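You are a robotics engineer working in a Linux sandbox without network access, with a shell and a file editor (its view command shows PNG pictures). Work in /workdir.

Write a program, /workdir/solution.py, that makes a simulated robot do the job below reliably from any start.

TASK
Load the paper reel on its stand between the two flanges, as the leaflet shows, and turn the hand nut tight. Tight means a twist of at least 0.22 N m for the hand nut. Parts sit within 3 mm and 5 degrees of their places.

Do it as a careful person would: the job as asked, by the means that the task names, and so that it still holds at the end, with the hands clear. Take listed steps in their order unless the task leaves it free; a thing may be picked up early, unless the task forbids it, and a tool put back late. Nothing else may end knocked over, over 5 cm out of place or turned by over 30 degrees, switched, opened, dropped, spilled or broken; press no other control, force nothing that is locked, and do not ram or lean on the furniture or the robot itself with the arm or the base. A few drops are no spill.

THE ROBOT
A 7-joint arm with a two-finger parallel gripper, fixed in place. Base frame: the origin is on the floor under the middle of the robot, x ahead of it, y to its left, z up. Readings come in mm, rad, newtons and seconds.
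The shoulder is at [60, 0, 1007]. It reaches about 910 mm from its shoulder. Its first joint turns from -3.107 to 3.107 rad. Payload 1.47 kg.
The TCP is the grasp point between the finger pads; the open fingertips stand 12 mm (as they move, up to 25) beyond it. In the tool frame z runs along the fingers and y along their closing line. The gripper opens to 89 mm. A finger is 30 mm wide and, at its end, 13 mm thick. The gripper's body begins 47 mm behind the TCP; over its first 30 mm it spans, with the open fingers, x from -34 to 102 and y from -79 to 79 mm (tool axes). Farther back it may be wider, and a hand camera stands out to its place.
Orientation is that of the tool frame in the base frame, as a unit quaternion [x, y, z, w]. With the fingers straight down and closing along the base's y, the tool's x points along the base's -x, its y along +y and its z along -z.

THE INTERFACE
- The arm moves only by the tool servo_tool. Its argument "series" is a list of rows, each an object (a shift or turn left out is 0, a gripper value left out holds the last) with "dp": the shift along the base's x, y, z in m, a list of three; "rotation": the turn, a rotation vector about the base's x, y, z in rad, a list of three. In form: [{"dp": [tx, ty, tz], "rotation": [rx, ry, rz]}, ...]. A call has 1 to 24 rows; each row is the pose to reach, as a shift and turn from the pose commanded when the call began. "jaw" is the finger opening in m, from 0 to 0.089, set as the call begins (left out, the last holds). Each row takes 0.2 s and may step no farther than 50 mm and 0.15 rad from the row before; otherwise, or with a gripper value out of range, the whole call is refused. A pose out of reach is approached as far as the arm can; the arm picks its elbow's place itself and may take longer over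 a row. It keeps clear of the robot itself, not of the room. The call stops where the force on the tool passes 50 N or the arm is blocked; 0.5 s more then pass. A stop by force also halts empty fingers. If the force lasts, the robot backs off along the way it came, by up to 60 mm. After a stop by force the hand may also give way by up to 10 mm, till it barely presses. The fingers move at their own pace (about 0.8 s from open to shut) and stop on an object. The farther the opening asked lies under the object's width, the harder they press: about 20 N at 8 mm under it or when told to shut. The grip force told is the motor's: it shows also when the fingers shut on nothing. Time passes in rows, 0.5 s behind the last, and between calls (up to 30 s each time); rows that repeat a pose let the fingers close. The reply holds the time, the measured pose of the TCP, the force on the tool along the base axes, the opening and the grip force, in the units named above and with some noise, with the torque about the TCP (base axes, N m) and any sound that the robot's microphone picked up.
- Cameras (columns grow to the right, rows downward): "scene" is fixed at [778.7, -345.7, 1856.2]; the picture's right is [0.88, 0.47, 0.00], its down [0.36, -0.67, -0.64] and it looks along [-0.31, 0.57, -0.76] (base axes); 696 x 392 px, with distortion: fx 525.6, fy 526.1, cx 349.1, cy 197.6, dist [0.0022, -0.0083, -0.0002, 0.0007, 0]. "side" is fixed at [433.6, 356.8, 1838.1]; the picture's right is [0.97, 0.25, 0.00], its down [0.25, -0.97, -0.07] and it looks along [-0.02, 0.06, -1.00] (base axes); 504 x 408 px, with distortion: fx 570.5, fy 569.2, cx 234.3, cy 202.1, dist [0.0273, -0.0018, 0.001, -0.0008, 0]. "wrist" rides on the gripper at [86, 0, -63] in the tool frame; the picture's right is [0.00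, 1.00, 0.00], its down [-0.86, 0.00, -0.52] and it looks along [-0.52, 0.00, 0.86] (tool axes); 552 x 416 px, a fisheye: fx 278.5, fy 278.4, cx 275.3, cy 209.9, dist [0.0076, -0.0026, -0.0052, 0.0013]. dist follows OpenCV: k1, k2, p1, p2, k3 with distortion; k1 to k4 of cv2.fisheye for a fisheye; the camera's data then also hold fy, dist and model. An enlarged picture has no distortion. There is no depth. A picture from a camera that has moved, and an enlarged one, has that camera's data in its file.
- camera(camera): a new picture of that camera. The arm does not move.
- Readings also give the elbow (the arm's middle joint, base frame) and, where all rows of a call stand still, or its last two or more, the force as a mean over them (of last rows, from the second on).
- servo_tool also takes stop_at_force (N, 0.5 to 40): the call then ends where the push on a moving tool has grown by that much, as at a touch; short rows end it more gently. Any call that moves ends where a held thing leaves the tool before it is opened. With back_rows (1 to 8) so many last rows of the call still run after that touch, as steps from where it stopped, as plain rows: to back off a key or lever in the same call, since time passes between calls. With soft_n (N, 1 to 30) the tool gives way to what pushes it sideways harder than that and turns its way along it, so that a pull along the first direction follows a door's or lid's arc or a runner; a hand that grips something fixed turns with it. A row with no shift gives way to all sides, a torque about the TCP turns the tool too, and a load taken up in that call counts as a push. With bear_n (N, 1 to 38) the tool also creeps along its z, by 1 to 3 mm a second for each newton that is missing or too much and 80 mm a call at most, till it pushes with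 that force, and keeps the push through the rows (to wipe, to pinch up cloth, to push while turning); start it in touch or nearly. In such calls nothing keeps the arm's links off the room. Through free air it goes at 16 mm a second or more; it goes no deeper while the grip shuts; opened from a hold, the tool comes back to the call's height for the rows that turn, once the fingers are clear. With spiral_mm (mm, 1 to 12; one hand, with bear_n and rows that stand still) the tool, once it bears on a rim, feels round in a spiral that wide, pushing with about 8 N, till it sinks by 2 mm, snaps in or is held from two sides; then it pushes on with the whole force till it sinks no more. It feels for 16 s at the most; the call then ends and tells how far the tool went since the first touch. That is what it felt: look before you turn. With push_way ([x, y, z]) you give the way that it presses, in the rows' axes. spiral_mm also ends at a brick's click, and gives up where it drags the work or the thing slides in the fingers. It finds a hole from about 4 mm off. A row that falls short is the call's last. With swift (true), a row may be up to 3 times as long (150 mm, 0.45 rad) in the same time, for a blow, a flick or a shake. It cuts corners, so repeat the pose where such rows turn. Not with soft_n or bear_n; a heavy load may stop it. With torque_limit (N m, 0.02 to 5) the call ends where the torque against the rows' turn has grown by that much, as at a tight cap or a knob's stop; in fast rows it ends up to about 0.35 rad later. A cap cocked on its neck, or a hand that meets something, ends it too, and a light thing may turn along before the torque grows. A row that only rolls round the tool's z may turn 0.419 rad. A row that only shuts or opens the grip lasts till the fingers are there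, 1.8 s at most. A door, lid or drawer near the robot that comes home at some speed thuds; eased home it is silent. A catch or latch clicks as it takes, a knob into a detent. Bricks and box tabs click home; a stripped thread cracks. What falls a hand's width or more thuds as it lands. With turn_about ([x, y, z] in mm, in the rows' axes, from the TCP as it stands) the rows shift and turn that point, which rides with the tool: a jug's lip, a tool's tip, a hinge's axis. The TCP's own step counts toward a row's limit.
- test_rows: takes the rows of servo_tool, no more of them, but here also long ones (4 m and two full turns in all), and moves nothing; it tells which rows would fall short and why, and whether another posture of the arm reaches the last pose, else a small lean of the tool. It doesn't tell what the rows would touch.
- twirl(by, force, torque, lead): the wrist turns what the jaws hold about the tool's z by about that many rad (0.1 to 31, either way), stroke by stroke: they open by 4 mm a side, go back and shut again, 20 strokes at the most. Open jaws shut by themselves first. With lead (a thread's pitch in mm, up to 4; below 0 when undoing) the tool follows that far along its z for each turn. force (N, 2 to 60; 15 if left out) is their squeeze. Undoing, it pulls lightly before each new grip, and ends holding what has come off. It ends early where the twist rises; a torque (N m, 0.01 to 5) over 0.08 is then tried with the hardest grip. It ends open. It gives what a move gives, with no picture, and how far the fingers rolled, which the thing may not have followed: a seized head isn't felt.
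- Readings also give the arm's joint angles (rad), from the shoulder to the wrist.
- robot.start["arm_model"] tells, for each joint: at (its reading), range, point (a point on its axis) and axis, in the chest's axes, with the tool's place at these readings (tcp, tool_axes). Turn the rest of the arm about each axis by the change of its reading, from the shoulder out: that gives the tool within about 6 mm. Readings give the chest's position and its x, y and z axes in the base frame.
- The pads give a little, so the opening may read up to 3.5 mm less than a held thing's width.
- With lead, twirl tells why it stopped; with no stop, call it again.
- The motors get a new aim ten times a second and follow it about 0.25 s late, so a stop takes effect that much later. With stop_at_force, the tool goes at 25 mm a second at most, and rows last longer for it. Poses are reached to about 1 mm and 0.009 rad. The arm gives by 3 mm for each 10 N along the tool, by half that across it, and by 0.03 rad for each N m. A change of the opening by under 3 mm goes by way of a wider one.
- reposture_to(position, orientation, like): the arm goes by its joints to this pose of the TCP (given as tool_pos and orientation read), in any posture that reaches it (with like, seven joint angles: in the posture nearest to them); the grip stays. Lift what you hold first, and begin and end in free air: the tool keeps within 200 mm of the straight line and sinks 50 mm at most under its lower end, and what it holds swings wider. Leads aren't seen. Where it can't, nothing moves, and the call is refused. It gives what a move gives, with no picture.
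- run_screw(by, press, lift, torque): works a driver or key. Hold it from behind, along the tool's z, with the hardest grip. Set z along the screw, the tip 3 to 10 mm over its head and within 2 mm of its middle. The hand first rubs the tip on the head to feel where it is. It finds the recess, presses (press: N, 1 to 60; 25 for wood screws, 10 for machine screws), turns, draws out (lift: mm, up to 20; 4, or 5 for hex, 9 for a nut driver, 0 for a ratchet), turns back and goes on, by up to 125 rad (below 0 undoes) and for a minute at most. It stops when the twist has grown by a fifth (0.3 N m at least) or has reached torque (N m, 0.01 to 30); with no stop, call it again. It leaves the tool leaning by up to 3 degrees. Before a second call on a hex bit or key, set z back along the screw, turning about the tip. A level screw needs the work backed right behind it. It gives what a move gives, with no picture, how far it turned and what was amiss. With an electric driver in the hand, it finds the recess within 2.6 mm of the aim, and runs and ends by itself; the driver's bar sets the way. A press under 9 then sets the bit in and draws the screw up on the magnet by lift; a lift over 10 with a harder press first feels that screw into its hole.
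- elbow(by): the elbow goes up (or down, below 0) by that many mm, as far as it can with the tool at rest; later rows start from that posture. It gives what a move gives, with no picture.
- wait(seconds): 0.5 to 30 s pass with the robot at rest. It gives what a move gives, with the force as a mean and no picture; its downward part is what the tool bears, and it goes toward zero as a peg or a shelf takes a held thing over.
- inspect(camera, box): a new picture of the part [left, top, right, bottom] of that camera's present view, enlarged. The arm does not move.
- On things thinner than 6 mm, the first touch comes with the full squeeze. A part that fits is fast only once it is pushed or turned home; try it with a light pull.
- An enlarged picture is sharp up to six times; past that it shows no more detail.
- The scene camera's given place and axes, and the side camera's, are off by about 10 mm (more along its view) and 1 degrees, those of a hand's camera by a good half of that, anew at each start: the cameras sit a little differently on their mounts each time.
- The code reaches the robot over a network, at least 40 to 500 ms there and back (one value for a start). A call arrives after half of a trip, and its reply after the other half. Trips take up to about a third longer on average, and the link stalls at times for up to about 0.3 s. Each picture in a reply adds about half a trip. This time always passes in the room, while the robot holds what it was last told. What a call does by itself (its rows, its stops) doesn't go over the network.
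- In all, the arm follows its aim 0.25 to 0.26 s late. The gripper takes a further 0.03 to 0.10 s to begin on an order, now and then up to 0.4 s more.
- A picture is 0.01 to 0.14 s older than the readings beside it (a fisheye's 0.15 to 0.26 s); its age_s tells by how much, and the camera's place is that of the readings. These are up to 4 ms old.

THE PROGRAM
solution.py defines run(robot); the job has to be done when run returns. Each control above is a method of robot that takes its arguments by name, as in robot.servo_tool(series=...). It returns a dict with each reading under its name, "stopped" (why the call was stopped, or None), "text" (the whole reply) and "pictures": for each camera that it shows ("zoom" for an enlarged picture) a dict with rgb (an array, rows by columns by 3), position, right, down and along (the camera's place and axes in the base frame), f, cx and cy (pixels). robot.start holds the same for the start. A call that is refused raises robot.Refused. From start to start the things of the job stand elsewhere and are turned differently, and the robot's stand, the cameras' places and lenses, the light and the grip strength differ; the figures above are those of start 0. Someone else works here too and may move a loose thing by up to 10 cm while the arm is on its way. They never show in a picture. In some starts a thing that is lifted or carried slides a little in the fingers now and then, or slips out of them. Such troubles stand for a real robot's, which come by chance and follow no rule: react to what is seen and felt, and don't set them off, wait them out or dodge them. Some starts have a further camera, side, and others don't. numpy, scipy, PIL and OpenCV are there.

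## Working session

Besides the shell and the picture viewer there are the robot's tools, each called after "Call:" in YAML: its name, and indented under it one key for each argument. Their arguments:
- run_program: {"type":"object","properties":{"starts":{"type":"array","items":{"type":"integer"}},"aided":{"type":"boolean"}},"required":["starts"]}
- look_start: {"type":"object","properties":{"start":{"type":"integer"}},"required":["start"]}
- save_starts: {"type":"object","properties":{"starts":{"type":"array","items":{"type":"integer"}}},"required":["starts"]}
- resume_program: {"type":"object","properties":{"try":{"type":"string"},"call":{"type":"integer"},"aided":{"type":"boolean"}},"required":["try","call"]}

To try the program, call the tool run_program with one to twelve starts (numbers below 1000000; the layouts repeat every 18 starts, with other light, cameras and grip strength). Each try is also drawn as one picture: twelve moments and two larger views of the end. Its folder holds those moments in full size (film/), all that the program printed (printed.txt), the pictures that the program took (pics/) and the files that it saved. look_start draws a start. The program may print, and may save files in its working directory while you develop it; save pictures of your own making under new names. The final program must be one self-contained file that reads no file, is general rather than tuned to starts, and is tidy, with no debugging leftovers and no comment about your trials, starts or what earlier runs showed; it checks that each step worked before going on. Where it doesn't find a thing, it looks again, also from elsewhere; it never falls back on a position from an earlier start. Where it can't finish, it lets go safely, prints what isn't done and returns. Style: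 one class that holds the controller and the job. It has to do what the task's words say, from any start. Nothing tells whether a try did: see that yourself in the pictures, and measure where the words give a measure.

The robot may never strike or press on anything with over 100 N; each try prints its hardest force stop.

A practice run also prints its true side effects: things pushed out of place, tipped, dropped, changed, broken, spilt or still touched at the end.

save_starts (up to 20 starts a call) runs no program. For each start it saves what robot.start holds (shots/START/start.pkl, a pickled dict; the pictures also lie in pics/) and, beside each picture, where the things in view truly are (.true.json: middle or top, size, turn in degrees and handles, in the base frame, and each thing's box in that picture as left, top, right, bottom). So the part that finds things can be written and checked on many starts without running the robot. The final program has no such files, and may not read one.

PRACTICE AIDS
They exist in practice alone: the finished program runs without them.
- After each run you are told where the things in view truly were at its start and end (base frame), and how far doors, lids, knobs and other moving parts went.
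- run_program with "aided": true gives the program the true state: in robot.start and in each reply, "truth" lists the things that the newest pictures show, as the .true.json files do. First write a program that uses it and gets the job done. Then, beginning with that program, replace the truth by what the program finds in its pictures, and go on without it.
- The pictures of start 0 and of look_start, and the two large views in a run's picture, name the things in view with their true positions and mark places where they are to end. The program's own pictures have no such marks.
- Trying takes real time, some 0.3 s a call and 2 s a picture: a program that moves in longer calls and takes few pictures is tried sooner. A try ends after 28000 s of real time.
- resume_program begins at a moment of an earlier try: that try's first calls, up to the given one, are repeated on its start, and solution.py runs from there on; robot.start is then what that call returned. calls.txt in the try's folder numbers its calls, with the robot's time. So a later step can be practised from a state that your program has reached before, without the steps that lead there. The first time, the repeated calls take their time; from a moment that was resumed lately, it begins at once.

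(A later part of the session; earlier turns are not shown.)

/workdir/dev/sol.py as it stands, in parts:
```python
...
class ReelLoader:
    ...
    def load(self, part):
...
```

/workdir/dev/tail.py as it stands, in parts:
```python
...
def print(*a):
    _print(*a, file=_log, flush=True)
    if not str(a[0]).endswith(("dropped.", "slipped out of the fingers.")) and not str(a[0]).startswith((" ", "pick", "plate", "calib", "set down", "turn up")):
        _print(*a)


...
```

```bash
cd /workdir; sed -n 420,800p dev/sol.py
```

```text
            bearing = np.array([np.cos(ahead + swing), np.sin(ahead + swing), 0])
            self.aim(np.r_[self.shoulder[:2], self.bench] + 520 * bearing, 500)
            yield self.look()

    def find_stand(self):
        """Finds the stand roughly: it is near the flanges, which show best from afar."""
        for view in self.glances():
            flanges = self.spot(view, self.lower, self.bench + 23)[:2]
            if not flanges:
                continue
            middle = np.mean(flanges, 0)
            for close in self.overhead(middle):
                for plate in self.spot(close, STAND, self.bench + PLATE):
                    if np.linalg.norm(plate - middle) < 350:
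                        return plate
        raise RuntimeError("the stand was not found")

    def find_rims(self, plate):
        for view in self.overhead(plate):
            rims = [self.measure(RIM, place, 22, 15) for place in self.spot(view, self.lower, self.bench + 23)]
            rims = [rim.top for rim in rims if rim]
            if len(rims) == 2:
                return rims
        raise RuntimeError("the two flanges were not found")

    def calibrate(self, plate):
        """Works out how the wrist camera sits from views of both flanges; returns the wide views."""
        rims, sights, views = self.find_rims(plate), [], []
        for which, twist, tilt, distance, left in (
                (0, 0.9, 0.15, 310, 0), (0, -0.9, 0.8, 300, 0), (0, 0, 0.4, 370, 110),
                (1, 0.9, 0.8, 300, 0), (1, -0.9, 0.15, 310, 0), (1, 0, 0.4, 370, -110)):
            self.aim(self.beside(rims[which], 0, left), distance, twist, tilt)
            views.append(self.look())
            view = self.zoom(rims[which], 108)
            rim = self.fit(view, RIM, rims[which], 22, 15)
            if rim.share < 0.6:
                raise RuntimeError("a flange is no longer where it was seen")
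            sights.append((which, view, (rim.top - view.place) @ view.axes))

        def misfit(trial):
            return np.ravel([self.mounted(view, trial[:6]).place + view.axes @ ray - trial[6:].reshape(2, 3)[which]
                             for which, view, ray in sights])

        best = least_squares(misfit, np.r_[self.mount, rims[0], rims[1]], loss="soft_l1", f_scale=0.3,
                             x_scale=np.repeat([1, 0.01, 1, 1], 3))
        low, high = sorted(best.x[6:].reshape(2, 3), key=lambda rim: rim[2])
        print("calib", len(sights), best.x[:3].round(2), np.degrees(best.x[3:6]).round(2), low.round(1), high.round(1), best.fun.std().round(2), np.abs(best.fun).max().round(2))  # DEBUG
        if np.abs(best.fun).max() > 1.5:
            raise RuntimeError("the views of the flanges do not agree")
        if abs(high[2] - low[2] - 6) > 2.5:
            raise RuntimeError("the flanges do not lie one cone up, one cone down")
        self.mount = best.x[:6]
        self.bench = (low[2] + high[2]) / 2 - 23
        return [self.mounted(view, self.mount) for view in views]

    def find_spindle(self, plate):
        """Measures the spindle's tip from straight above."""
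        tip = np.r_[plate[:2], self.bench + SPINDLE]
        for reach in (24, 8, 8, 8):
            self.aim(tip, 150)
            found = self.measure(TIP, tip, reach, share=0.75)
            if found and np.linalg.norm(found.top - tip) < 3:
                return found.top
            tip = found.top if found else tip
        raise RuntimeError("the spindle's tip was not found")

    def map_bench(self, views):
        """Maps the free bench. Unknown things count as rising from their foot as the leaflet does."""
        green = np.any([self.likeness(self.chart(view, self.bench), GREEN) > 0.5 for view in views], 0)
        offset = self.grid - self.spindle[:2]
        away = np.linalg.norm(offset, axis=-1)
        blue = self.likeness(self.chart(views[-1], self.bench + PLATE), BLUE) * ((away > 64) & (away < 86))
        corner = np.angle((blue * np.exp(4j * np.arctan2(offset[..., 1], offset[..., 0]))).sum()) / 4
        sides = [Rotation.from_rotvec((corner + angle) * UP).as_matrix()[:2, :2] for angle in (np.pi / 4, -np.pi / 4)]
        self.plate_axes = min(sides, key=lambda axes: green[(np.abs(np.abs(offset @ axes) - [72, 0]) < 8).all(-1)].mean())
        free = green | (away < 100)
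        for part in self.parts:
            free |= np.linalg.norm(self.grid - part.top[:2], axis=-1) < part.radius + 6 + 0.3 * part.height
        behind = np.any([self.on_map(green, self.shoulder[:2] + share * (self.grid - self.shoulder[:2]))
                         for share in np.arange(0.5, 1, 0.03)], 0)
        inside = CELL * cv2.distanceTransform((~free).astype(np.uint8), cv2.DIST_L2, 5)
        self.clutter = np.where(behind & (inside > 5), np.minimum(1.7 * inside, 275), 0)
        tall = behind & (((inside > 5) & (away > ZONE)) | (away > 530))
        self.clutter[CELL * cv2.distanceTransform((~tall).astype(np.uint8), cv2.DIST_L2, 5) < 25] = 600
        free |= cv2.morphologyEx(free.astype(np.uint8), cv2.MORPH_CLOSE, np.ones((3, 3))) > 0
        self.room = CELL * cv2.distanceTransform(free.astype(np.uint8), cv2.DIST_L2, 5)
        cv2.imwrite("map.png", np.dstack([np.clip(self.clutter, 0, 255), np.clip(self.room * 4, 0, 255), green * 120]).astype(np.uint8)[::-1])  # DEBUG
        print("plate", np.degrees(np.arctan2(*self.plate_axes[::-1, 0])).round(1), self.spindle.round(1), round(self.bench, 1))  # DEBUG

    def survey(self):
        """Finds the parts that are not loaded yet; returns the views that it took."""
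        missing, views = [part for part in self.parts if not part.loaded], []
        for view in self.overhead(self.spindle):
            views.append(view)
            missing = [part for part in missing if not self.find(view, part)]
            if not missing:
                return views
        for part in missing:
            part.astray = part.top is not None
        raise RuntimeError("not found flat on the bench: " + ", ".join(part.name for part in missing))

    def find(self, view, part):
        """Looks for a part in a wide view. A place that is new is checked in an enlarged picture."""
        top = self.bench + part.height
        places = self.spot(view, part, top - part.edges[0][1])
        if part.top is not None and any(np.linalg.norm((place - part.top)[:2]) < 9 for place in places):
            return True
        for place in places:
            guess = np.r_[place[:2], top]
            if np.linalg.norm((guess - self.spindle)[:2]) < 40:
                continue
            found = self.measure(part, guess, 12, share=0.4 if part is self.nut else 0.55)
            if found and (part.radius < 80 or self.is_right_way_up(part, found.top)):
                part.top = found.top
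                return True
        return False

    def is_right_way_up(self, flange, top):
        """The two flanges differ in how high their discs lie."""
        disc = top - flange.edges[0][1] * UP
        rim = self.measure(RIM, disc, 8, 9, share=0.5)
        return rim is not None and abs(rim.top[2] - disc[2]) < 3

    def explore(self):
        """Turns the wrist to the middle of its range, then gets to know camera, stand and parts."""
        self.move(self.place, Rotation.from_rotvec(self.reading["joint angles"][6] * UP) * self.turn)
        self.jaw(89, rows=1)
        self.set_map(self.shoulder, 950)
        plate = self.find_stand()
        self.set_map(plate, 540)
        views = self.calibrate(plate)
        self.aim(plate, 330)
        plate = (self.spot(self.look(), STAND, self.bench + PLATE) or [plate])[0]
        self.spindle = self.find_spindle(plate)
        self.map_bench(views + self.survey()[::-1])

    # ------------------------------------------------------------------ finding a part that has fallen

    def evidence(self, tints, part, height):
        """Near 1 where a colour is the part's, near -1 where it is that of something under it, else 0."""
        under = (GREEN, BLUE, TAN) if part.radius < 80 and height > self.bench + 25 else (GREEN, BLUE)
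        return self.likeness(tints, *part.colours, *part.shades) - self.likeness(tints, *under)

    def sweep(self, views, part):
        """The place, at any height, where the views agree on a patch of the part's colour and size."""
        allowed = (self.room > 0) & (self.clutter < 600)
        for other in self.parts:
            if other is not part and (not other.loaded or other.colours == part.colours):
                allowed &= np.linalg.norm(self.grid - other.top[:2], axis=-1) > 28
        finds = []
        for height in self.bench + np.arange(10, 180, 14):
            layer = np.mean([self.evidence(self.chart(view, height), part, height) for view in views], 0)
            around = self.band(np.maximum(layer, 0), part.radius + 6, part.radius + 15)
            score = allowed * (self.band(layer, 0, 0.85 * part.radius) - 2 * around)
            finds.append((score.max(), np.r_[self.grid[np.unravel_index(score.argmax(), score.shape)], height]))
        print("   sweep", [round(float(f[0]), 2) for f in finds])  # DEBUG
        return max(finds, key=lambda find: find[0])[1]

    def cover(self, layers, middles, axes, radius, thickness):
        """For many poses of a cylinder, the area of a layer inside its outline, as a mean over views."""
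        angle, areas = np.linspace(0, 2 * np.pi, 49)[:, None, None], []
        for view, layer in layers:
            sight = view.place - middles
            facing = axes * np.sign((axes * sight).sum(1, keepdims=True))
            side = self.unit(np.cross(facing, sight))
            spokes = np.cos(angle) * side + np.sin(angle) * np.cross(side, facing)
            pixels = self.project(view, middles + radius * spokes - thickness / 2 * np.tanh(8 * np.sin(angle)) * facing)
            strips = self.sample(np.cumsum(layer, 1), (pixels[1:] + pixels[:-1]) / 2) * np.diff(pixels[..., 1], axis=0)
            areas.append(strips.sum(0) * (sight ** 2).sum(1).mean() / view.focal[0] ** 2)
        return np.mean(areas, 0)

    def match(self, sights, part, guess):
        """The middle and axis, near a guess, with which the part's outline best covers its colour.

        Flat poses are the likeliest. Only the nut's brass boss tells one end from the other.
        """
        body = [(view, self.evidence(tints, part, guess[2])) for view, tints in sights]
        brass = [(view, self.likeness(tints, BRASS)) for view, tints in sights]
        dice = np.random.default_rng(0)
        middles, axes = np.tile(guess, (50, 1)), dice.normal(size=(50, 3))
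        for spread in 0.75 ** np.arange(14):
            middles = np.repeat(middles, 24, 0) + spread * dice.normal(size=(1200, 3)) * [6, 6, 10]
            axes = self.unit(np.repeat(axes, 24, 0) + 0.5 * spread * dice.normal(size=(1200, 3)))
            axes[::6] *= -1
            axes[1::24] = UP
            score = self.cover(body, middles, axes, *part.body) / part.radius ** 2 + 0.05 * axes[:, 2]
            if part is self.nut:
                score += self.cover(brass, middles - 12 * axes, axes, 12, 8) / 250 + 0.25 * (axes[:, 2] == 1)
            best = np.argsort(-score)[:50]
            middles, axes = middles[best], axes[best]
        print("   match", middles[0].round(1), axes[0].round(2), round(score.max(), 2), "")  # DEBUG
        if score.max() < 0.7:
            raise RuntimeError(f"the {part.name} was not found")
        return middles[0], axes[0]

    def locate(self, part):
        """The middle of a part's coloured body and its axis, however and wherever it lies."""
        guess, sights = self.sweep(list(self.overhead(self.spindle)), part), []
        for whole in self.overhead(self.spindle):
            self.chart(whole, self.bench)
            view = self.zoom(guess, 1.3 * part.radius + 22)
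            sights.append((view, self.tints(view) - whole.bench))
        return self.match(sights, part, guess)

    # ------------------------------------------------------------------ planning a grip

    @staticmethod
    def fingertip(opening):
        """How far the fingertips stand beyond the TCP."""
        return np.sqrt(55 ** 2 - (opening / 2 - 9) ** 2) - 30

    def hand(self, opening):
        """Points on the hand's surface, in the tool frame."""
        half, tip = opening / 2, self.fingertip(opening)
        boxes = (((-15, 15), (half - 3, half + 14), (tip - 45, tip + 2)),   # finger
                 ((-15, 15), (half - 8, half + 32), (-47, tip - 45)),       # its links
                 ((-15, 15), (0, 79), (-77, -47)),                          # knuckle
                 ((-24, 24), (0, 47), (-60, -47)),                          # palm
                 ((-36, 36), (0, 59), (-140, -60)),                         # body
                 ((-59, -35), (0, 25), (-120, -81)),                        # cable box
                 ((72, 107), (0, 25), (-120, -67)),                         # camera
                 ((34, 72), (0, 12), (-135, -105)),                         # its bracket
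                 ((-52, 52), (0, 59), (-290, -140)))                        # wrist
        points = []
        for box in boxes:
            steps = [np.linspace(low, high, int(np.clip((high - low) / 6, 3, 9))) for low, high in box]
            lattice = np.stack(np.meshgrid(*steps), -1).reshape(-1, 3)
            points.append(lattice[(lattice[..., None] == np.array(box)).any((1, 2))])
        points = np.vstack(points)
        return np.vstack([points, points * [1, -1, 1]])

    def wrist(self, place, turn):
        """Where the wrist joint is, about, with the tool in a pose."""
        axis = turn.apply(UP)
        back = np.r_[(self.shoulder - place)[:2], 0]
        back -= axis * (back @ axis)
        return place - 247 * axis + 76 * back / np.linalg.norm(back)

    def forearm(self, wrist):
        """The forearm's direction with the elbow up. The arm swings widely if the tool lines up with it."""
        reach = wrist - self.shoulder
        span = np.linalg.norm(reach)
        dip = np.arccos((351 ** 2 + span ** 2 - 298 ** 2) / (2 * 351 * span)) - 0.22 - np.arcsin(reach[2] / span)
        return Rotation.from_euler("ZY", [self.heading(wrist), dip]).apply([1, 0, 0])

    def is_on_spindle(self, top):
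        return np.linalg.norm((top - self.spindle)[:2]) < 6

    def cylinders(self, moved, top, loaded):
        """What the hand must miss with a part at a place, as rows of x, y, radius and top.

        The first 'loaded' parts count as on the spindle. A part's tilts keep the hand off its own axis.
        """
        rows = [(*self.spindle[:2], 8, self.spindle[2])]
        rows += [(*(self.spindle[:2] + side * self.plate_axes[:, 0]), 16, self.bench + 16) for side in (-72, 72)]
        for index, part in enumerate(self.parts):
            if part is not moved:
                middle, foot = (self.spindle, part.seat) if index < loaded else (part.top, 0)
                rows += [(*middle[:2], radius, self.bench + foot + height) for radius, height in part.solids]
        rows = np.array(rows)
        return rows[(rows[:, 2] > 30) | (rows[:, :2] != self.spindle[:2]).any(1) | (not self.is_on_spindle(top))]

    def clearance(self, points, cylinders):
        """How far some points keep from the cylinders, the stand's plate and the clutter."""
        over = points[:, 2] - self.bench
        aside = np.linalg.norm(points[:, None, :2] - cylinders[:, :2], axis=-1) - cylinders[:, 2]
        plate = np.abs((points[:, :2] - self.spindle[:2]) @ self.plate_axes).max(1) - 61
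        clutter = self.on_map(self.clutter, points)
        return min(np.maximum(aside, points[:, 2:] - cylinders[:, 3]).min(),
                   np.maximum(plate, over - PLATE).min(),
                   np.where(clutter > 0, (over - clutter) / 2, 99).min())

    def pose_cost(self, place, turn, hand, cylinders):
        """Grows as a pose comes near things or the limits of the arm; infinite if it cannot be taken."""
        wrist = self.wrist(place, turn)
        high = wrist + (self.spindle[2] + 90 - place[2]) * UP
        spans = np.linalg.norm(np.array([wrist, high]) - self.shoulder, axis=1)
        if spans.max() > 636 or spans.min() < 170:
            return np.inf
        joint = wrist + 70 * self.rings(Record(edges=((1, 0.3), (0.6, 0.85), (0.2, 1))), np.zeros(3))[::3]
        clearance = self.clearance(np.vstack([place + turn.apply(hand), joint]), cylinders)
        if clearance < 3:
            return np.inf
        bend = min(np.arccos(self.forearm(point) @ turn.apply(UP)) for point in (wrist, high))
        return (max(0, 14 - clearance) / 6 + max(0, spans.max() - 610) / 30 + max(0, 260 - spans.min()) / 60
                + 4 * max(0, 0.55 - bend))

    def grip_place(self, part, top, grip):
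        """The TCP's place for a grip. A tilted hand holds with the lowest corner of its pads."""
        closing, corner = grip.turn.apply([0, 1, 0]), -15 if grip.tilt >= 0 else 15
        point = top + (grip.level - part.height) * part.axis + grip.side * closing
        point += corner * (1 - abs(grip.tilt) / 0.8) * np.cross(part.axis, closing)
        return point - grip.turn.apply([corner, 0, self.fingertip(part.width)])

    def best_grip(self, part, top, grips, loaded):
        """The best of some ways to hold a part whose top is at a place; None if none is possible."""
        hand, cylinders = self.hand(part.width + 14), self.cylinders(part, top, loaded)
        best, least = None, np.inf
        for grip in sorted(grips, key=lambda grip: grip.cost):
            if grip.cost >= least:
                break
            grip.turn = self.tipped(part.axis) * self.attitude(top, grip.twist, grip.tilt)
            cost = grip.cost + self.pose_cost(self.grip_place(part, top, grip), grip.turn, hand, cylinders)
            if cost < least:
                best, least = grip, cost
        return best

    def plan_grip(self, part, top, tilts, loaded, shunned=()):
        grips = [Record(tilt=tilt, twist=twist, side=side, level=part.level, cost=0.4 * rank + 0.3 * twist ** 2)
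                 for rank, tilt in enumerate(tilts) for twist in np.arange(-1.8, 1.9, 0.2)
                 for side in {part.side, -part.side}
                 if all(abs(twist - other) > 0.3 for other in shunned)]
        return self.best_grip(part, top, grips, loaded)

    def plan_release(self, top, twists):
        """The best pose in which the held part stands with its top at a place; None if there is none."""
        part, upright = self.held.part, self.upright()
        hand, cylinders = self.hand(part.width + 12), self.cylinders(part, top, self.count_loaded())
        present, poses = self.twist(self.place, upright), []
        for twist in twists:
            swing = twist + self.heading(top) - self.heading(self.place) - present
            turn = Rotation.from_rotvec(swing * UP) * upright
            place = top - turn.apply(self.held.offset)
            cost = 0.3 * twist ** 2 + 0.3 * abs(twist - present) + self.pose_cost(place, turn, hand, cylinders)
            poses.append((cost, place, turn))
        cost, place, turn = min(poses, key=lambda pose: pose[0])
        return (place, turn) if np.isfinite(cost) else None

    def count_loaded(self):
        return sum(part.loaded for part in self.parts)

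    def free_places(self, part):
        """Places on the open bench where a part is clear of the stand, the nearest first."""
        places = self.grid[::9, ::9].reshape(-1, 2)
        good = self.on_map(self.room, places) > 70
        good &= np.linalg.norm(places - self.spindle[:2], axis=1) > 82 + max(part.radius + 15, 70)
        for other in self.parts:
            if other is not part and not other.loaded:
                good &= np.linalg.norm(places - other.top[:2], axis=1) > part.radius + other.radius + 30
        places = places[good]
        far = np.maximum(np.linalg.norm(places - self.shoulder[:2], axis=1) - 480, 0)
        order = np.argsort(np.linalg.norm(places - part.top[:2], axis=1) + 2 * far * part.astray)
        return [np.r_[place, self.bench + part.height] for place in places[order[:120]]]

    def is_handy(self, part, top):
        """Whether a part at a place is out of the flange's way and can be gripped when its turn comes."""
        if part is self.reel and np.linalg.norm((top - self.spindle)[:2]) < 82 + part.radius + 6:
            return False
        return self.plan_grip(part, top, part.tilts, self.parts.index(part)) is not None

    # ------------------------------------------------------------------ handling the parts

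    def held_top(self):
        return self.place + self.turn.apply(self.held.offset)

    def upright(self):
        """The hand's attitude that stands the held part upright."""
        axis = self.turn.apply(self.held.axis)
        return self.turn if np.hypot(*axis[:2]) < 0.01 else self.tipped(axis).inv() * self.turn

    def hold(self, part, top, axis, sound):
        """Notes how a part sits in the hand. A sound hold can be checked by the camera."""
        back = self.turn.inv()
        self.held = Record(part=part, offset=back.apply(top - self.place), axis=back.apply(axis), sound=sound)

    def pick(self, part, tilts):
        """Takes up a part that lies about flat."""
        shunned = []
        for _ in range(4):
            grip = self.plan_grip(part, part.top, tilts, self.count_loaded(), shunned)
            if grip is None:
                break
            print("pick", part.name, part.top.round(1), "tilt", grip.tilt, "twist", round(grip.twist, 1), "side", grip.side)  # DEBUG
            lift = max(part.height - part.level + 35, 75 - part.level)
            self.jaw(part.width + 14, rows=1)
            self.travel(self.grip_place(part, part.top, grip) + lift * UP, grip.turn)
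            before = part.top
            self.confirm(part, 14)
            if np.linalg.norm(part.top - before) > 4:
                continue
            if self.take(part, grip):
```

```bash
cd /workdir; sed -n 800,1200p dev/sol.py; cat dev/mk.py dev/tail.py /tmp/inject.py dev/ed.py dev/sm.py
```

```text
            if self.take(part, grip):
                return self.draw_clear(part)
            shunned.append(grip.twist)
            self.move(self.place + lift * UP)
            self.confirm(part, 14)
        raise RuntimeError(f"the {part.name} could not be gripped")

    def confirm(self, part, reach):
        """Measures a part anew; if it has fallen, also its height and axis. Missed twice, it counts as fallen."""
        found = self.measure(part, part.top, reach, *((9, part.axis) if part.astray else ()), share=0.35)
        part.astray |= part.missed and not found
        part.missed = not found
        if not found:
            raise RuntimeError(f"the {part.name} is no longer where it was seen")
        part.top, part.axis = found.top, found.axis

    def take(self, part, grip):
        """Lowers the fingers round a part and shuts them; tells whether they hold it."""
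        near = (part.height - part.level + 5) * part.axis
        if self.feel(self.grip_place(part, part.top, grip) + near, 5):
            return False
        self.confirm(part, 5)
        grip.turn = self.tipped(part.axis) * self.attitude(part.top, grip.twist, grip.tilt)
        place = self.grip_place(part, part.top, grip)
        self.settle(place + near, grip.turn)
        if part is self.lower:
            if not self.grip_cone(grip):
                return False
        else:
            if self.feel(place, 5, pace=4) and self.place[2] > place[2] + 3:
                return False
            self.jaw(0, rows=6)
        print("   grip", self.opening, self.reading["gripper_force"], (self.place - place).round(1), self.reading["force"])  # DEBUG
        width = self.opening
        if abs(width - part.width) < 5.5:
            self.hold(part, part.top, part.axis, sound=True)
            self.move(self.place + 6 * UP, pace=2)
            print("   lifted", self.opening, self.reading["force"])  # DEBUG
            if self.opening > width - (0.7 if part is self.lower else 4):
                part.axis = UP
                return True
            self.held = None
            self.feel(self.place - 6 * UP, 4, pace=2)
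        self.jaw(part.width + 14)
        return False

    def grip_cone(self, grip):
        """A cone holds only at its very foot, and best where it feels narrowest."""
        def grip_at(angle):
            trial = Record(**{**vars(grip), "turn": Rotation.from_rotvec(angle * axis) * grip.turn})
            place = self.grip_place(self.lower, self.lower.top, trial)
            self.jaw(57, 3 * axis, rows=2)
            self.settle(place + 5 * axis, trial.turn)
            if not self.feel(place - 5 * axis, 2.5, pace=1.5) or self.place[2] > place[2] + 4:
                return np.inf
            self.jaw(0, rows=5)
            print("   cone", round(angle, 2), self.opening, (self.place - place).round(1))  # DEBUG
            return self.opening

        axis, angles = self.lower.axis, (-0.17, -0.06, 0.06, 0.17)
        if self.feel(self.grip_place(self.lower, self.lower.top, grip) + 6 * axis, 4):
            return False
        widths = [grip_at(angle) for angle in angles]
        best = int(np.argmin(widths))
        return np.isfinite(widths[best] if best == len(angles) - 1 else grip_at(angles[best]))

    def draw_clear(self, part):
        """Draws a part that lies under the loaded flange out sideways, then lifts it a little."""
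        outward = np.r_[(self.held_top() - self.spindle)[:2], 0]
        short = 82 + part.radius + 6 - np.linalg.norm(outward)
        if self.lower.loaded and short > 0 and self.held_top()[2] - part.height < self.bench + 35:
            if self.feel(self.place + short * outward / np.linalg.norm(outward), 6):
                raise RuntimeError(f"the {part.name} cannot be drawn clear of the stand")
        self.move(self.place + 25 * UP, pace=7)

    def check_hold(self):
        """Measures how the part sits in the fingers."""
        part, axis = self.held.part, self.turn.apply(self.held.axis)
        found = self.measure(part, self.held_top(), 10, 9, axis if part.radius > 50 else None, share=0.35)
        if not found or np.linalg.norm(found.axis - axis) > 0.15:
            self.held.sound, part.astray = False, True
            raise RuntimeError(f"the {part.name} does not sit in the fingers as it should")
        self.hold(part, found.top, found.axis if part.radius > 50 else axis, sound=True)

    def let_go(self):
        """Opens the fingers and lifts them away. In the reel's core, the inner one stays in place."""
        part, closing = self.held.part, self.turn.apply([0, 1, 0])
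        part.top, self.held = self.held_top(), None
        if part is self.reel:
            self.jaw(self.opening + 7, 2.5 * np.sign((self.place - part.top) @ closing) * closing, rows=5)
        else:
            self.jaw(self.opening + (16 if part is self.nut else 12), rows=5)
        print("   released", self.reading["force"])  # DEBUG
        self.rise()

    def set_down(self, handy=True):
        """Puts the held part on the open bench, if so wanted at a place that is handy for later."""
        part = self.held.part
        for top in self.free_places(part):
            pose = self.plan_release(top, np.arange(-1.5, 1.6, 0.5))
            if pose and (not handy or self.is_handy(part, top)):
                print("set down", part.name, top.round(0))  # DEBUG
                self.travel(pose[0] + 70 * UP, pose[1])
                self.feel(pose[0] - 8 * UP, 3.5, pace=4)
                self.let_go()
                part.top = top
                return
        raise RuntimeError(f"there is no free place for the {part.name}")

    def make_room(self, part):
        """Shifts parts that would be out of reach or in the way when their turn comes, or what hems them in."""
        waiting = self.parts[self.parts.index(part):]
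        for awkward in waiting:
            if self.is_handy(awkward, awkward.top):
                continue
            for other in (awkward, *waiting):
                gap = np.linalg.norm((other.top - awkward.top)[:2]) - other.radius - awkward.radius
                if gap < 25 and self.plan_grip(other, other.top, other.tilts + TILTS, self.count_loaded()):
                    self.pick(other, other.tilts + TILTS)
                    self.set_down()
                    break

    def turn_up(self, part, middle, axis):
        """Grips a small part across its rim, however it lies, and turns it as far upright as the hand can."""
        radius, thickness = part.body
        top = middle + (part.height - radius * np.hypot(*axis[:2]) - thickness / 2 * abs(axis[2])) * UP
        grips = []
        for twist, tilt, level in product(np.arange(-1.8, 1.9, 0.1), (BACK, -0.3, 0, 0.3, 0.6, FORTH), (3, 7)):
            closing = self.attitude(top, twist).apply([0, 1, 0])
            lean = np.arctan2(np.cross(axis, UP) @ closing, axis[2])
            goal = np.clip(tilt + lean, BACK, FORTH)
            rest = max(abs(tilt + lean - goal) - (0.15 if part is self.nut else 0.6), 0)
            cost = 12 * abs(axis @ closing) + 4 * rest + 0.3 * (twist ** 2 + tilt ** 2 + goal ** 2) + level / 8
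            grips.append(Record(twist=twist, tilt=tilt, level=level, side=0, goal=goal, cost=cost))
        grip = self.best_grip(part, top, grips, self.count_loaded())
        if grip is None:
            raise RuntimeError(f"the hand cannot get at the {part.name}")
        print("turn up", part.name, middle.round(0), axis.round(2), "twist", round(grip.twist, 1), "tilt", grip.tilt, "goal", round(grip.goal, 2), grip.level)  # DEBUG
        place = self.grip_place(part, top, grip)
        self.jaw(part.width + 16, rows=1)
        self.travel(place + 70 * UP, grip.turn)
        if self.feel(place, 4) and self.place[2] > place[2] + 8:
            raise RuntimeError(f"the fingers do not get round the {part.name}")
        self.jaw(0, rows=6)
        print("   grip", self.opening, (self.place - place).round(1))  # DEBUG
        if abs(self.opening - part.width) > 6:
            raise RuntimeError(f"the fingers have missed the {part.name}")
        up = (grip.turn * self.attitude(top, grip.twist, grip.goal).inv()).apply(UP)
        self.hold(part, middle + (part.height - 8) * up, up, sound=False)
        self.move(self.place + 6 * UP, pace=2)
        self.draw_clear(part)

    def lies_flat(self, part, middle, axis):
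        """Whether a part lies on the bench the right way up, as its edges show from above."""
        top = np.r_[middle[:2], self.bench + part.height]
        if axis[2] < 0.7 or abs(part.top[2] - top[2]) > (3 if part.radius > 50 else 8):
            return False
        away = (top - self.spindle) * [1, 1, 0]
        self.aim(top - away * (1 - 330 / max(330, np.linalg.norm(away))), 400)
        found = self.measure(part, top, 8, share=0.4 if part is self.nut else 0.55)
        part.top = found.top if found else part.top
        return found is not None

    def rescue(self, part):
        """Gets a part that has fallen back flat on the bench, unless it has fallen where it belongs."""
        is_next = part is self.parts[self.count_loaded()]
        if is_next and self.is_seated(part):
            part.top, part.axis = self.seat(part), UP
            return
        for _ in range(6):
            middle, axis = self.locate(part)
            part.top, part.axis = middle + (part.edges[0][1] + part.body[1] / 2) * axis, UP
            is_threaded = is_next and part is self.nut and axis[2] > 0.99 and self.is_on_spindle(part.top)
            if is_threaded or self.lies_flat(part, middle, axis):
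                return
            if part.radius < 50 and not self.is_on_spindle(middle):
                self.turn_up(part, middle, axis)
            elif axis[2] > 0.75:
                part.axis = axis
                self.pick(part, part.tilts if self.is_on_spindle(middle) else part.tilts + TILTS)
            else:
                raise RuntimeError(f"the {part.name} stands on its edge")
            self.set_down()
        raise RuntimeError(f"the {part.name} does not come to lie flat")

    def seat(self, part):
        """Where the part's top is when it is loaded."""
        return np.r_[self.spindle[:2], self.bench + part.seat + part.height]

    def thread(self, part):
        """Lowers the held part over the spindle as far as it and the hand can go."""
        seat = self.seat(part)
        pose = self.plan_release(seat + (14 if part is self.bush else 0) * UP, np.arange(-1.6, 1.7, 0.2))
        if pose is None:
            raise RuntimeError(f"the hand has no room to put the {part.name} on")
        over = self.spindle + (part.height + 12) * UP
        self.travel(over + 8 * UP - pose[1].apply(self.held.offset), pose[1])
        for _ in range(3):
            self.check_hold()
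            turn = self.upright()
            self.settle(over + self.aside(part) - turn.apply(self.held.offset), turn, pace=10)
            corner = self.turn.apply([-15, 0, self.fingertip(self.opening)])[2]
            height = max(self.place[2] + seat[2] + part.gap - 3 - self.held_top()[2], self.spindle[2] - 126 - corner)
            self.lower_to(height)
            print("   thread", part.name, round(self.place[2] - height, 1), self.reading["force"], self.opening, (self.held_top() - seat).round(1))  # DEBUG
            if self.place[2] - height < (18 if part is self.reel else 6.5):
                return
            self.move(np.r_[self.place[:2], self.place[2] + over[2] - self.held_top()[2]], pace=10)
        raise RuntimeError(f"the {part.name} does not go down the spindle")

    def aside(self, part):
        """The reel goes on a little off centre, which leaves room for the finger in its core."""
        closing = self.turn.apply([0, 1, 0]) * [1, 1, 0]
        return 5 * np.sign((self.place - self.held_top()) @ closing) * closing * (part is self.reel)

    def is_seated(self, part):
        """Looks from the side, where a wrong height shows."""
        seat = self.seat(part)
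        turn, sights = self.attitude(seat, 0, 0.35), []
        for left in (90, -90):
            camera = np.r_[self.beside(seat, 0, left)[:2], max(self.spindle[2] + 160, seat[2] + 200)]
            self.travel(camera - turn.apply(CAMERA), turn)
            found = self.measure(part, seat, 6, 6, share=0.35)
            if not found:
                return False
            sights.append((camera, found.top))
        top = least_squares(lambda point: np.ravel([np.cross(point - seen, seen - camera) for camera, seen in sights]), seat).x
        print("   seat", part.name, (top - seat).round(2))  # DEBUG
        return np.linalg.norm((top - seat)[:2]) < 3 and abs(top[2] - seat[2]) < 3

    def tighten(self):
        """Grips the nut on the spindle from straight above and runs it down until it is tight."""
        turn = self.attitude(self.spindle)
        place = np.r_[self.spindle[:2], self.nut.top[2] - 16 + self.fingertip(self.nut.width)]
        self.jaw(62, rows=1)
        self.travel(place + 35 * UP, turn)
        self.settle(place + 22 * UP, turn)
        if self.feel(place, 4):
            raise RuntimeError("the fingers do not get round the hand nut")
        self.settle(place)
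        for _ in range(8):
            self.reading = self.robot.twirl(by=31, force=15, torque=0.22, lead=1.75)
            print("   twirl", self.reading["tool_pos"], self.reading["text"].split("1.0]]")[-1].replace("\n", "; "))  # DEBUG
            self.check_centred()
            if self.reading["stopped"] and self.pull_tight():
                return self.rise()
        raise RuntimeError("the hand nut does not get tight")

    def check_centred(self):
        if not self.is_on_spindle(self.place) or self.place[2] < self.seat(self.nut)[2] - 2:
            raise RuntimeError("the hand has drifted off the hand nut")

    def pull_tight(self):
        """Turns the nut on in small steps until the mean twist is high or the pads ride up on its lobes."""
        lobes = np.clip(round((self.reading["joint angles"][6] + 0.6) / (np.pi / 3)), -2, 2)
        self.jaw(60, rows=2)
        self.move(self.place, Rotation.from_rotvec(lobes * np.pi / 3 * UP) * self.turn)
        self.jaw(0, rows=6)
        twists, narrowest = [0] * 4, self.opening
        while 30 < self.opening < narrowest + 2.5 and len(twists) < 55 and np.mean(twists[-4:]) < TIGHT:
            self.servo([dict(rotation=[0, 0, -0.03])])
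            twists.append(self.reading["ft_torque"][2])
            narrowest = min(narrowest, self.opening)
            self.check_centred()
        print("   twists", np.round(twists[4:], 2).tolist(), narrowest, self.opening, self.reading["joint angles"][6])  # DEBUG
        self.jaw(60)
        return np.mean(twists[-4:]) >= SNUG

    # ------------------------------------------------------------------ the job

    def load(self, part):
        for other in self.parts:
            if other.astray:
                self.rescue(other)
                other.astray = False
        if not self.is_on_spindle(part.top):
            self.survey()
            self.make_room(part)
            self.pick(part, part.tilts)
            self.thread(part)
            self.let_go()
        part.astray = True
        if part is self.nut:
            self.tighten()
        if not self.is_seated(part):
            raise RuntimeError(f"the {part.name} is not on its seat")
        part.astray, part.loaded = False, True

    def recover(self):
        """Puts down what the hand holds and lifts it clear."""
        if self.held:
            self.set_down(handy=False)
        elif self.place[2] < self.bench + SPINDLE + 45:
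            self.jaw(self.opening + 10)
            self.rise()
        else:
            self.jaw(89)

    def attempt(self, step, *arguments):
        """Does a step, trying again after a mishap; tells whether it got done."""
        for _ in range(8):
            try:
                step(*arguments)
                return True
            except (RuntimeError, self.robot.Refused) as mishap:
                print(f"Mishap: {mishap}.")
                print("      ", self.place, self.reading["force"], self.opening, self.reading["stopped"])  # DEBUG
            try:
                self.recover()
            except (RuntimeError, self.robot.Refused) as mishap:
                print(f"Mishap while clearing the hand: {mishap}.")
        return False

    def run(self):
        if self.spindle is not None or self.attempt(self.explore):
            for part in self.parts:
                if not part.loaded and not self.attempt(self.load, part):
                    break
        undone = [part.name for part in self.parts if not part.loaded]
        print("Not done: " + ", ".join(undone) + "." if undone else "The reel is loaded and the hand nut is tight.")


def run(robot):
    ReelLoader(robot).run()
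import sys, glob
src = open('/workdir/dev/sol.py').read()
resume = None; code = "self.run()"
if len(sys.argv) > 1 and sys.argv[1] != '-':
    resume = glob.glob('/workdir/runs/' + sys.argv[1])[0]
if len(sys.argv) > 2:
    code = sys.argv[2]
    if code.endswith('.py'): code = open(code).read()
open('/workdir/solution.py', 'w').write(src + f"\nRESUME = {resume!r}\nCODE = {code!r}\n" + open('/workdir/dev/tail.py').read())
print(resume)


# ---------------------------------------------------------------- development harness
import pickle as _pickle, copy as _copy


class _Spy:
    def __init__(s, robot, n):
        s.robot, s.n, s.start, s.Refused = robot, n, robot.start, robot.Refused
        s.trace = []

    def __getattr__(s, name):
        f = getattr(s.robot, name)

        def g(**kw):
            s.n += 1
            r = f(**kw)
            if name not in ("camera", "inspect", "test_rows"):
                s.trace.append(f"{s.n} {name} t={r['t']} p={r['tool_pos']} F={r['force']} w={r['gripper_width']} g={r['gripper_force']} "
                               f"q={r['joint angles']} {r.get('heard') or ''} {r['stopped'] or ''} "
                               + " ".join(f"{k}={v}" for k, v in kw.items() if k != 'series'))
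                if r.get("heard"):
                    print("      heard", r["heard"], "call", s.n)
            return r
        return g


class _Dev(ReelLoader):
    fits = []

    def snap(self, tag):
        state = {k: v for k, v in self.__dict__.items() if k not in ("robot",)}
        _pickle.dump(state, open(f"state_{self.robot.n:03d}_{tag.replace(' ', '_')}.pkl", "wb"))
        print(f"  [{self.robot.n}] {tag} t={self.reading['t']} q={self.reading['joint angles']}")

    def fit(self, view, thing, guess, *a, **k):
        found = super().fit(view, thing, guess, *a, **k)
        v = _copy.copy(view)
        v.rgb = cv2.imencode(".png", view.rgb)[1]
        self.fits.append((self.robot.n, v, _copy.copy(thing), guess, a, k, found, self.place, self.turn, self.held is not None))
        return found


for _name in ("load", "thread", "tighten", "pick", "is_seated", "recover"):
    def _wrap(name):
        def method(self, *a, **k):
            self.snap(name + "_" + (getattr(a[0], "name", "") if a else ""))
            return getattr(ReelLoader, name)(self, *a, **k)
        return method
    if hasattr(ReelLoader, _name):
        setattr(_Dev, _name, _wrap(_name))


_log = open("log.txt", "w")
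_print = print


def print(*a):
    _print(*a, file=_log, flush=True)
    if not str(a[0]).endswith(("dropped.", "slipped out of the fingers.")) and not str(a[0]).startswith((" ", "pick", "plate", "calib", "set down", "turn up")):
        _print(*a)


def run(robot):
    if RESUME:
        self = _Dev.__new__(_Dev)
        self.__dict__.update(_pickle.load(open(RESUME, "rb")))
        for part, spec in zip(self.parts, PARTS):
            part.__dict__.update(spec)
        self.robot = _Spy(robot, int(RESUME.split("state_")[1][:3]))
        self.reading = robot.start
    else:
        self = _Dev(_Spy(robot, 0))
    try:
        exec(CODE, globals(), dict(self=self))
    finally:
        _pickle.dump(self.fits, open("fits.pkl", "wb"))
        open("trace.txt", "w").write("\n".join(self.robot.trace) + "\n")
dice = np.random.default_rng(int(abs(self.place[0] * 10 + self.robot.start["force"][0] * 1000 + self.robot.start["force"][1] * 100)))
count = {}
def move(self, place, turn=None, pace=30.0, dice=dice, count=count):
    far = np.linalg.norm(place - self.place)
    if self.held and far > 45 and count.get(self.held.part.name, 0) < 2 and dice.random() < 0.22:
        part = self.held.part
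        count[part.name] = count.get(part.name, 0) + 1
        s = dice.uniform(0.3, 1.0)
        spin = np.zeros(3) if turn is None else (turn * self.turn.inv()).as_rotvec()
        ReelLoader.move(self, self.place + s * (place - self.place), Rotation.from_rotvec(s * spin) * self.turn, pace)
        print("   INJECT", part.name, self.held_top().round(0), (self.held_top() - self.spindle).round(0))
        self.held = None
        self.jaw(self.opening + 14, rows=6)
        part.astray = True
        raise RuntimeError(f"{part.name} dropped")
    return ReelLoader.move(self, place, turn, pace)
_Dev.move = move
self.run()
P='/workdir/dev/sol.py'
s=open(P).read()
def rep(a,b):
    global s
    assert s.count(a)==1,(s.count(a),a)
    s=s.replace(a,b)
def between(a,b,new):
    global s
    assert s.count(a)==1,(s.count(a),a)
    i=s.index(a); j=s.index(b,i+len(a))
    s=s[:i]+new+s[j:]
def save():
    compile(s,'sol','exec'); open(P,'w').write(s)
import sys,glob,re
for d in sorted(glob.glob(f'/workdir/runs/{sys.argv[1]}_*')):
    ev=[]
    for l in open(d+'/log.txt'):
        l=l.strip()
        if l.startswith('INJECT'): ev.append('INJ '+l.split('[')[0][7:].split()[-1]+'@'+re.sub(r'[ .]+',' ',l.split('[')[2][:-1]).strip())
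        elif 'slipped' in l and l.startswith('Mishap'): ev.append('SLIP '+l.split()[-6])
        elif l.startswith('Mishap') and 'dropped' not in l: ev.append('!'+l[8:50])
        elif l.startswith('turn up'): ev.append('TU'+re.sub(r' +',' ',l.split(']')[1]+']'))
        elif l.startswith('set down'): ev.append('sd')
    print(d[-3:], '; '.join(ev))
```

```bash
cd /workdir; grep -n "ZONE" dev/sol_v1.py; ls runs | tail -12; cat runs/031_*337/log.txt | tail -30; ls runs/031_*337 runs/031_*337/film
```

```text
030_start328
030_start329
030_start330
030_start331
031_start325
031_start329
031_start332
031_start333
031_start334
031_start335
031_start336
031_start337
  [127] recover_ t=170.3 q=[1.054, 0.593, -0.681, 1.522, 0.517, 0.852, -0.485]
  [128] load_bush t=172.3 q=[1.054, 0.593, -0.681, 1.524, 0.515, 0.85, -0.483]
  [128] is_seated_bush t=172.3 q=[1.054, 0.593, -0.681, 1.524, 0.515, 0.85, -0.483]
Mishap: the arm did not get there (out of reach).
       [212.4 504.6 967.5] [-0.1, -0.1, 0.6] 88.5 None
  [129] recover_ t=176.3 q=[1.677, -0.016, -0.396, 2.164, -0.021, 0.672, 0.173]
  [130] load_bush t=177.6 q=[1.677, -0.016, -0.398, 2.164, -0.021, 0.672, 0.173]
  [130] is_seated_bush t=177.6 q=[1.677, -0.016, -0.398, 2.164, -0.021, 0.672, 0.173]
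   measure bush [  2.28   0.06 -16.1 ] [-0. -0.] 0.12
   sweep [0.56, 0.54, 0.33, 0.16, 0.05, 0.11, 0.14, 0.12, 0.06, 0.06, 0.07, 0.09, 0.12]
   match [649.  338.6 756.5] [-0.25 -0.97  0.03] 4.29 
turn up bush [649. 339. 757.] [-0.25 -0.97  0.03] twist 0.2 tilt 0.3 goal -0.6 3
Mishap: the arm did not get there (out of reach).
       [641.9 345.2 949.9] [-15.6, 3.6, 3.4] 54.0 None
  [159] recover_ t=217.5 q=[1.047, 0.588, -0.672, 1.52, 0.504, 0.853, -0.478]
  [160] load_bush t=219.3 q=[1.047, 0.588, -0.672, 1.52, 0.504, 0.855, -0.478]
  [160] is_seated_bush t=219.3 q=[1.047, 0.588, -0.672, 1.52, 0.504, 0.855, -0.478]
Mishap: the arm did not get there (out of reach).
       [212.7 504.8 966.8] [-0.5, 0.5, -0.2] 88.8 None
  [161] recover_ t=223.2 q=[1.669, -0.014, -0.387, 2.166, -0.033, 0.667, 0.182]
  [162] load_bush t=224.6 q=[1.669, -0.014, -0.387, 2.166, -0.033, 0.667, 0.18]
  [162] is_seated_bush t=224.6 q=[1.669, -0.014, -0.387, 2.166, -0.033, 0.667, 0.18]
   measure bush [-1.64  0.72 -1.43] [0. 0.] 0.09
   sweep [0.55, 0.53, 0.35, 0.17, 0.05, 0.11, 0.14, 0.13, 0.07, 0.06, 0.06, 0.09, 0.1]
   match [649.4 338.2 756.2] [-0.32 -0.95 -0.02] 4.29 
turn up bush [649. 338. 756.] [-0.32 -0.95 -0.02] twist 0.2 tilt 0.3 goal -0.6 3
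Mishap: the arm did not get there (out of reach).
       [643.  346.5 949.5] [-18.4, 5.3, 3.0] 53.8 None
  [191] recover_ t=263.3 q=[1.045, 0.588, -0.667, 1.522, 0.504, 0.843, -0.475]
Not done: bush, lower flange, reel, upper flange, brake collar, hand nut.
runs/031_start337:
calls.txt
film
film.png
fits.pkl
log.txt
map.png
pics
printed.txt
solution.py
state_047_load_bush.pkl
state_049_pick_bush.pkl
state_060_thread_bush.pkl
state_062_recover_.pkl
state_066_is_seated_bush.pkl
state_066_load_bush.pkl
state_095_recover_.pkl
state_096_is_seated_bush.pkl
state_096_load_bush.pkl
state_097_recover_.pkl
state_098_is_seated_bush.pkl
state_098_load_bush.pkl
state_127_recover_.pkl
state_128_is_seated_bush.pkl
state_128_load_bush.pkl
state_129_recover_.pkl
state_130_is_seated_bush.pkl
state_130_load_bush.pkl
state_159_recover_.pkl
state_160_is_seated_bush.pkl
state_160_load_bush.pkl
state_161_recover_.pkl
state_162_is_seated_bush.pkl
state_162_load_bush.pkl
state_191_recover_.pkl
trace.txt

runs/031_start337/film:
00_0s.png
01_14s.png
02_34s.png
03_52s.png
04_70s.png
05_87s.png
06_106s.png
07_130s.png
08_161s.png
09_190s.png
10_226s.png
11_265s.png
```

```bash
cd /workdir; ls shots | head -30; f=$(ls shots/0/pics/*scene*.true.json 2>/dev/null || ls shots/*/pics/*scene*.true.json | head -1); python3 - <<'E'
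import json,glob,numpy as np
for d in sorted(glob.glob('/workdir/shots/*'),key=lambda s:int(s.split('/')[-1]))[:18]:
    th={}
    for f in glob.glob(d+'/**/*.true.json',recursive=True):
        j=json.load(open(f))
        j=j['things'] if isinstance(j,dict) and 'things' in j else j
        for t in (j if isinstance(j,list) else j.values()):
            th[t.get('name')]=t
    if d.endswith('/0'):
        for k,t in th.items(): print(k,{a:b for a,b in t.items() if a not in('name','box')})
E
```

```text
0
1
10
11
12
13
14
15
16
17
18
19
2
20
21
22
23
24
25
26
27
28
29
3
30
31
32
33
34
35
bronze bush {'centre': [243.0, 387.0, 747.0], 'size': [38.0, 36.0, 14.0], 'yaw': -139.0, 'tilt': 0, 'foot_top_z': [740.0, 754.0]}
hardboard flange {'centre': [533.0, 251.0, 761.0], 'size': [164.0, 164.0, 42.0], 'yaw': -55.0, 'tilt': 180, 'foot_top_z': [740.0, 782.0]}
paper reel {'centre': [387.0, 609.0, 770.0], 'size': [128.0, 128.0, 60.0], 'yaw': 121.0, 'tilt': 0, 'foot_top_z': [740.0, 800.0]}
brake collar {'centre': [544.0, 526.0, 748.0], 'size': [42.0, 40.0, 16.0], 'yaw': 60.0, 'tilt': 0, 'foot_top_z': [740.0, 756.0]}
hand nut {'centre': [644.0, 397.0, 752.0], 'size': [45.0, 41.0, 24.0], 'yaw': 133.0, 'tilt': 0, 'foot_top_z': [740.0, 764.0]}
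```

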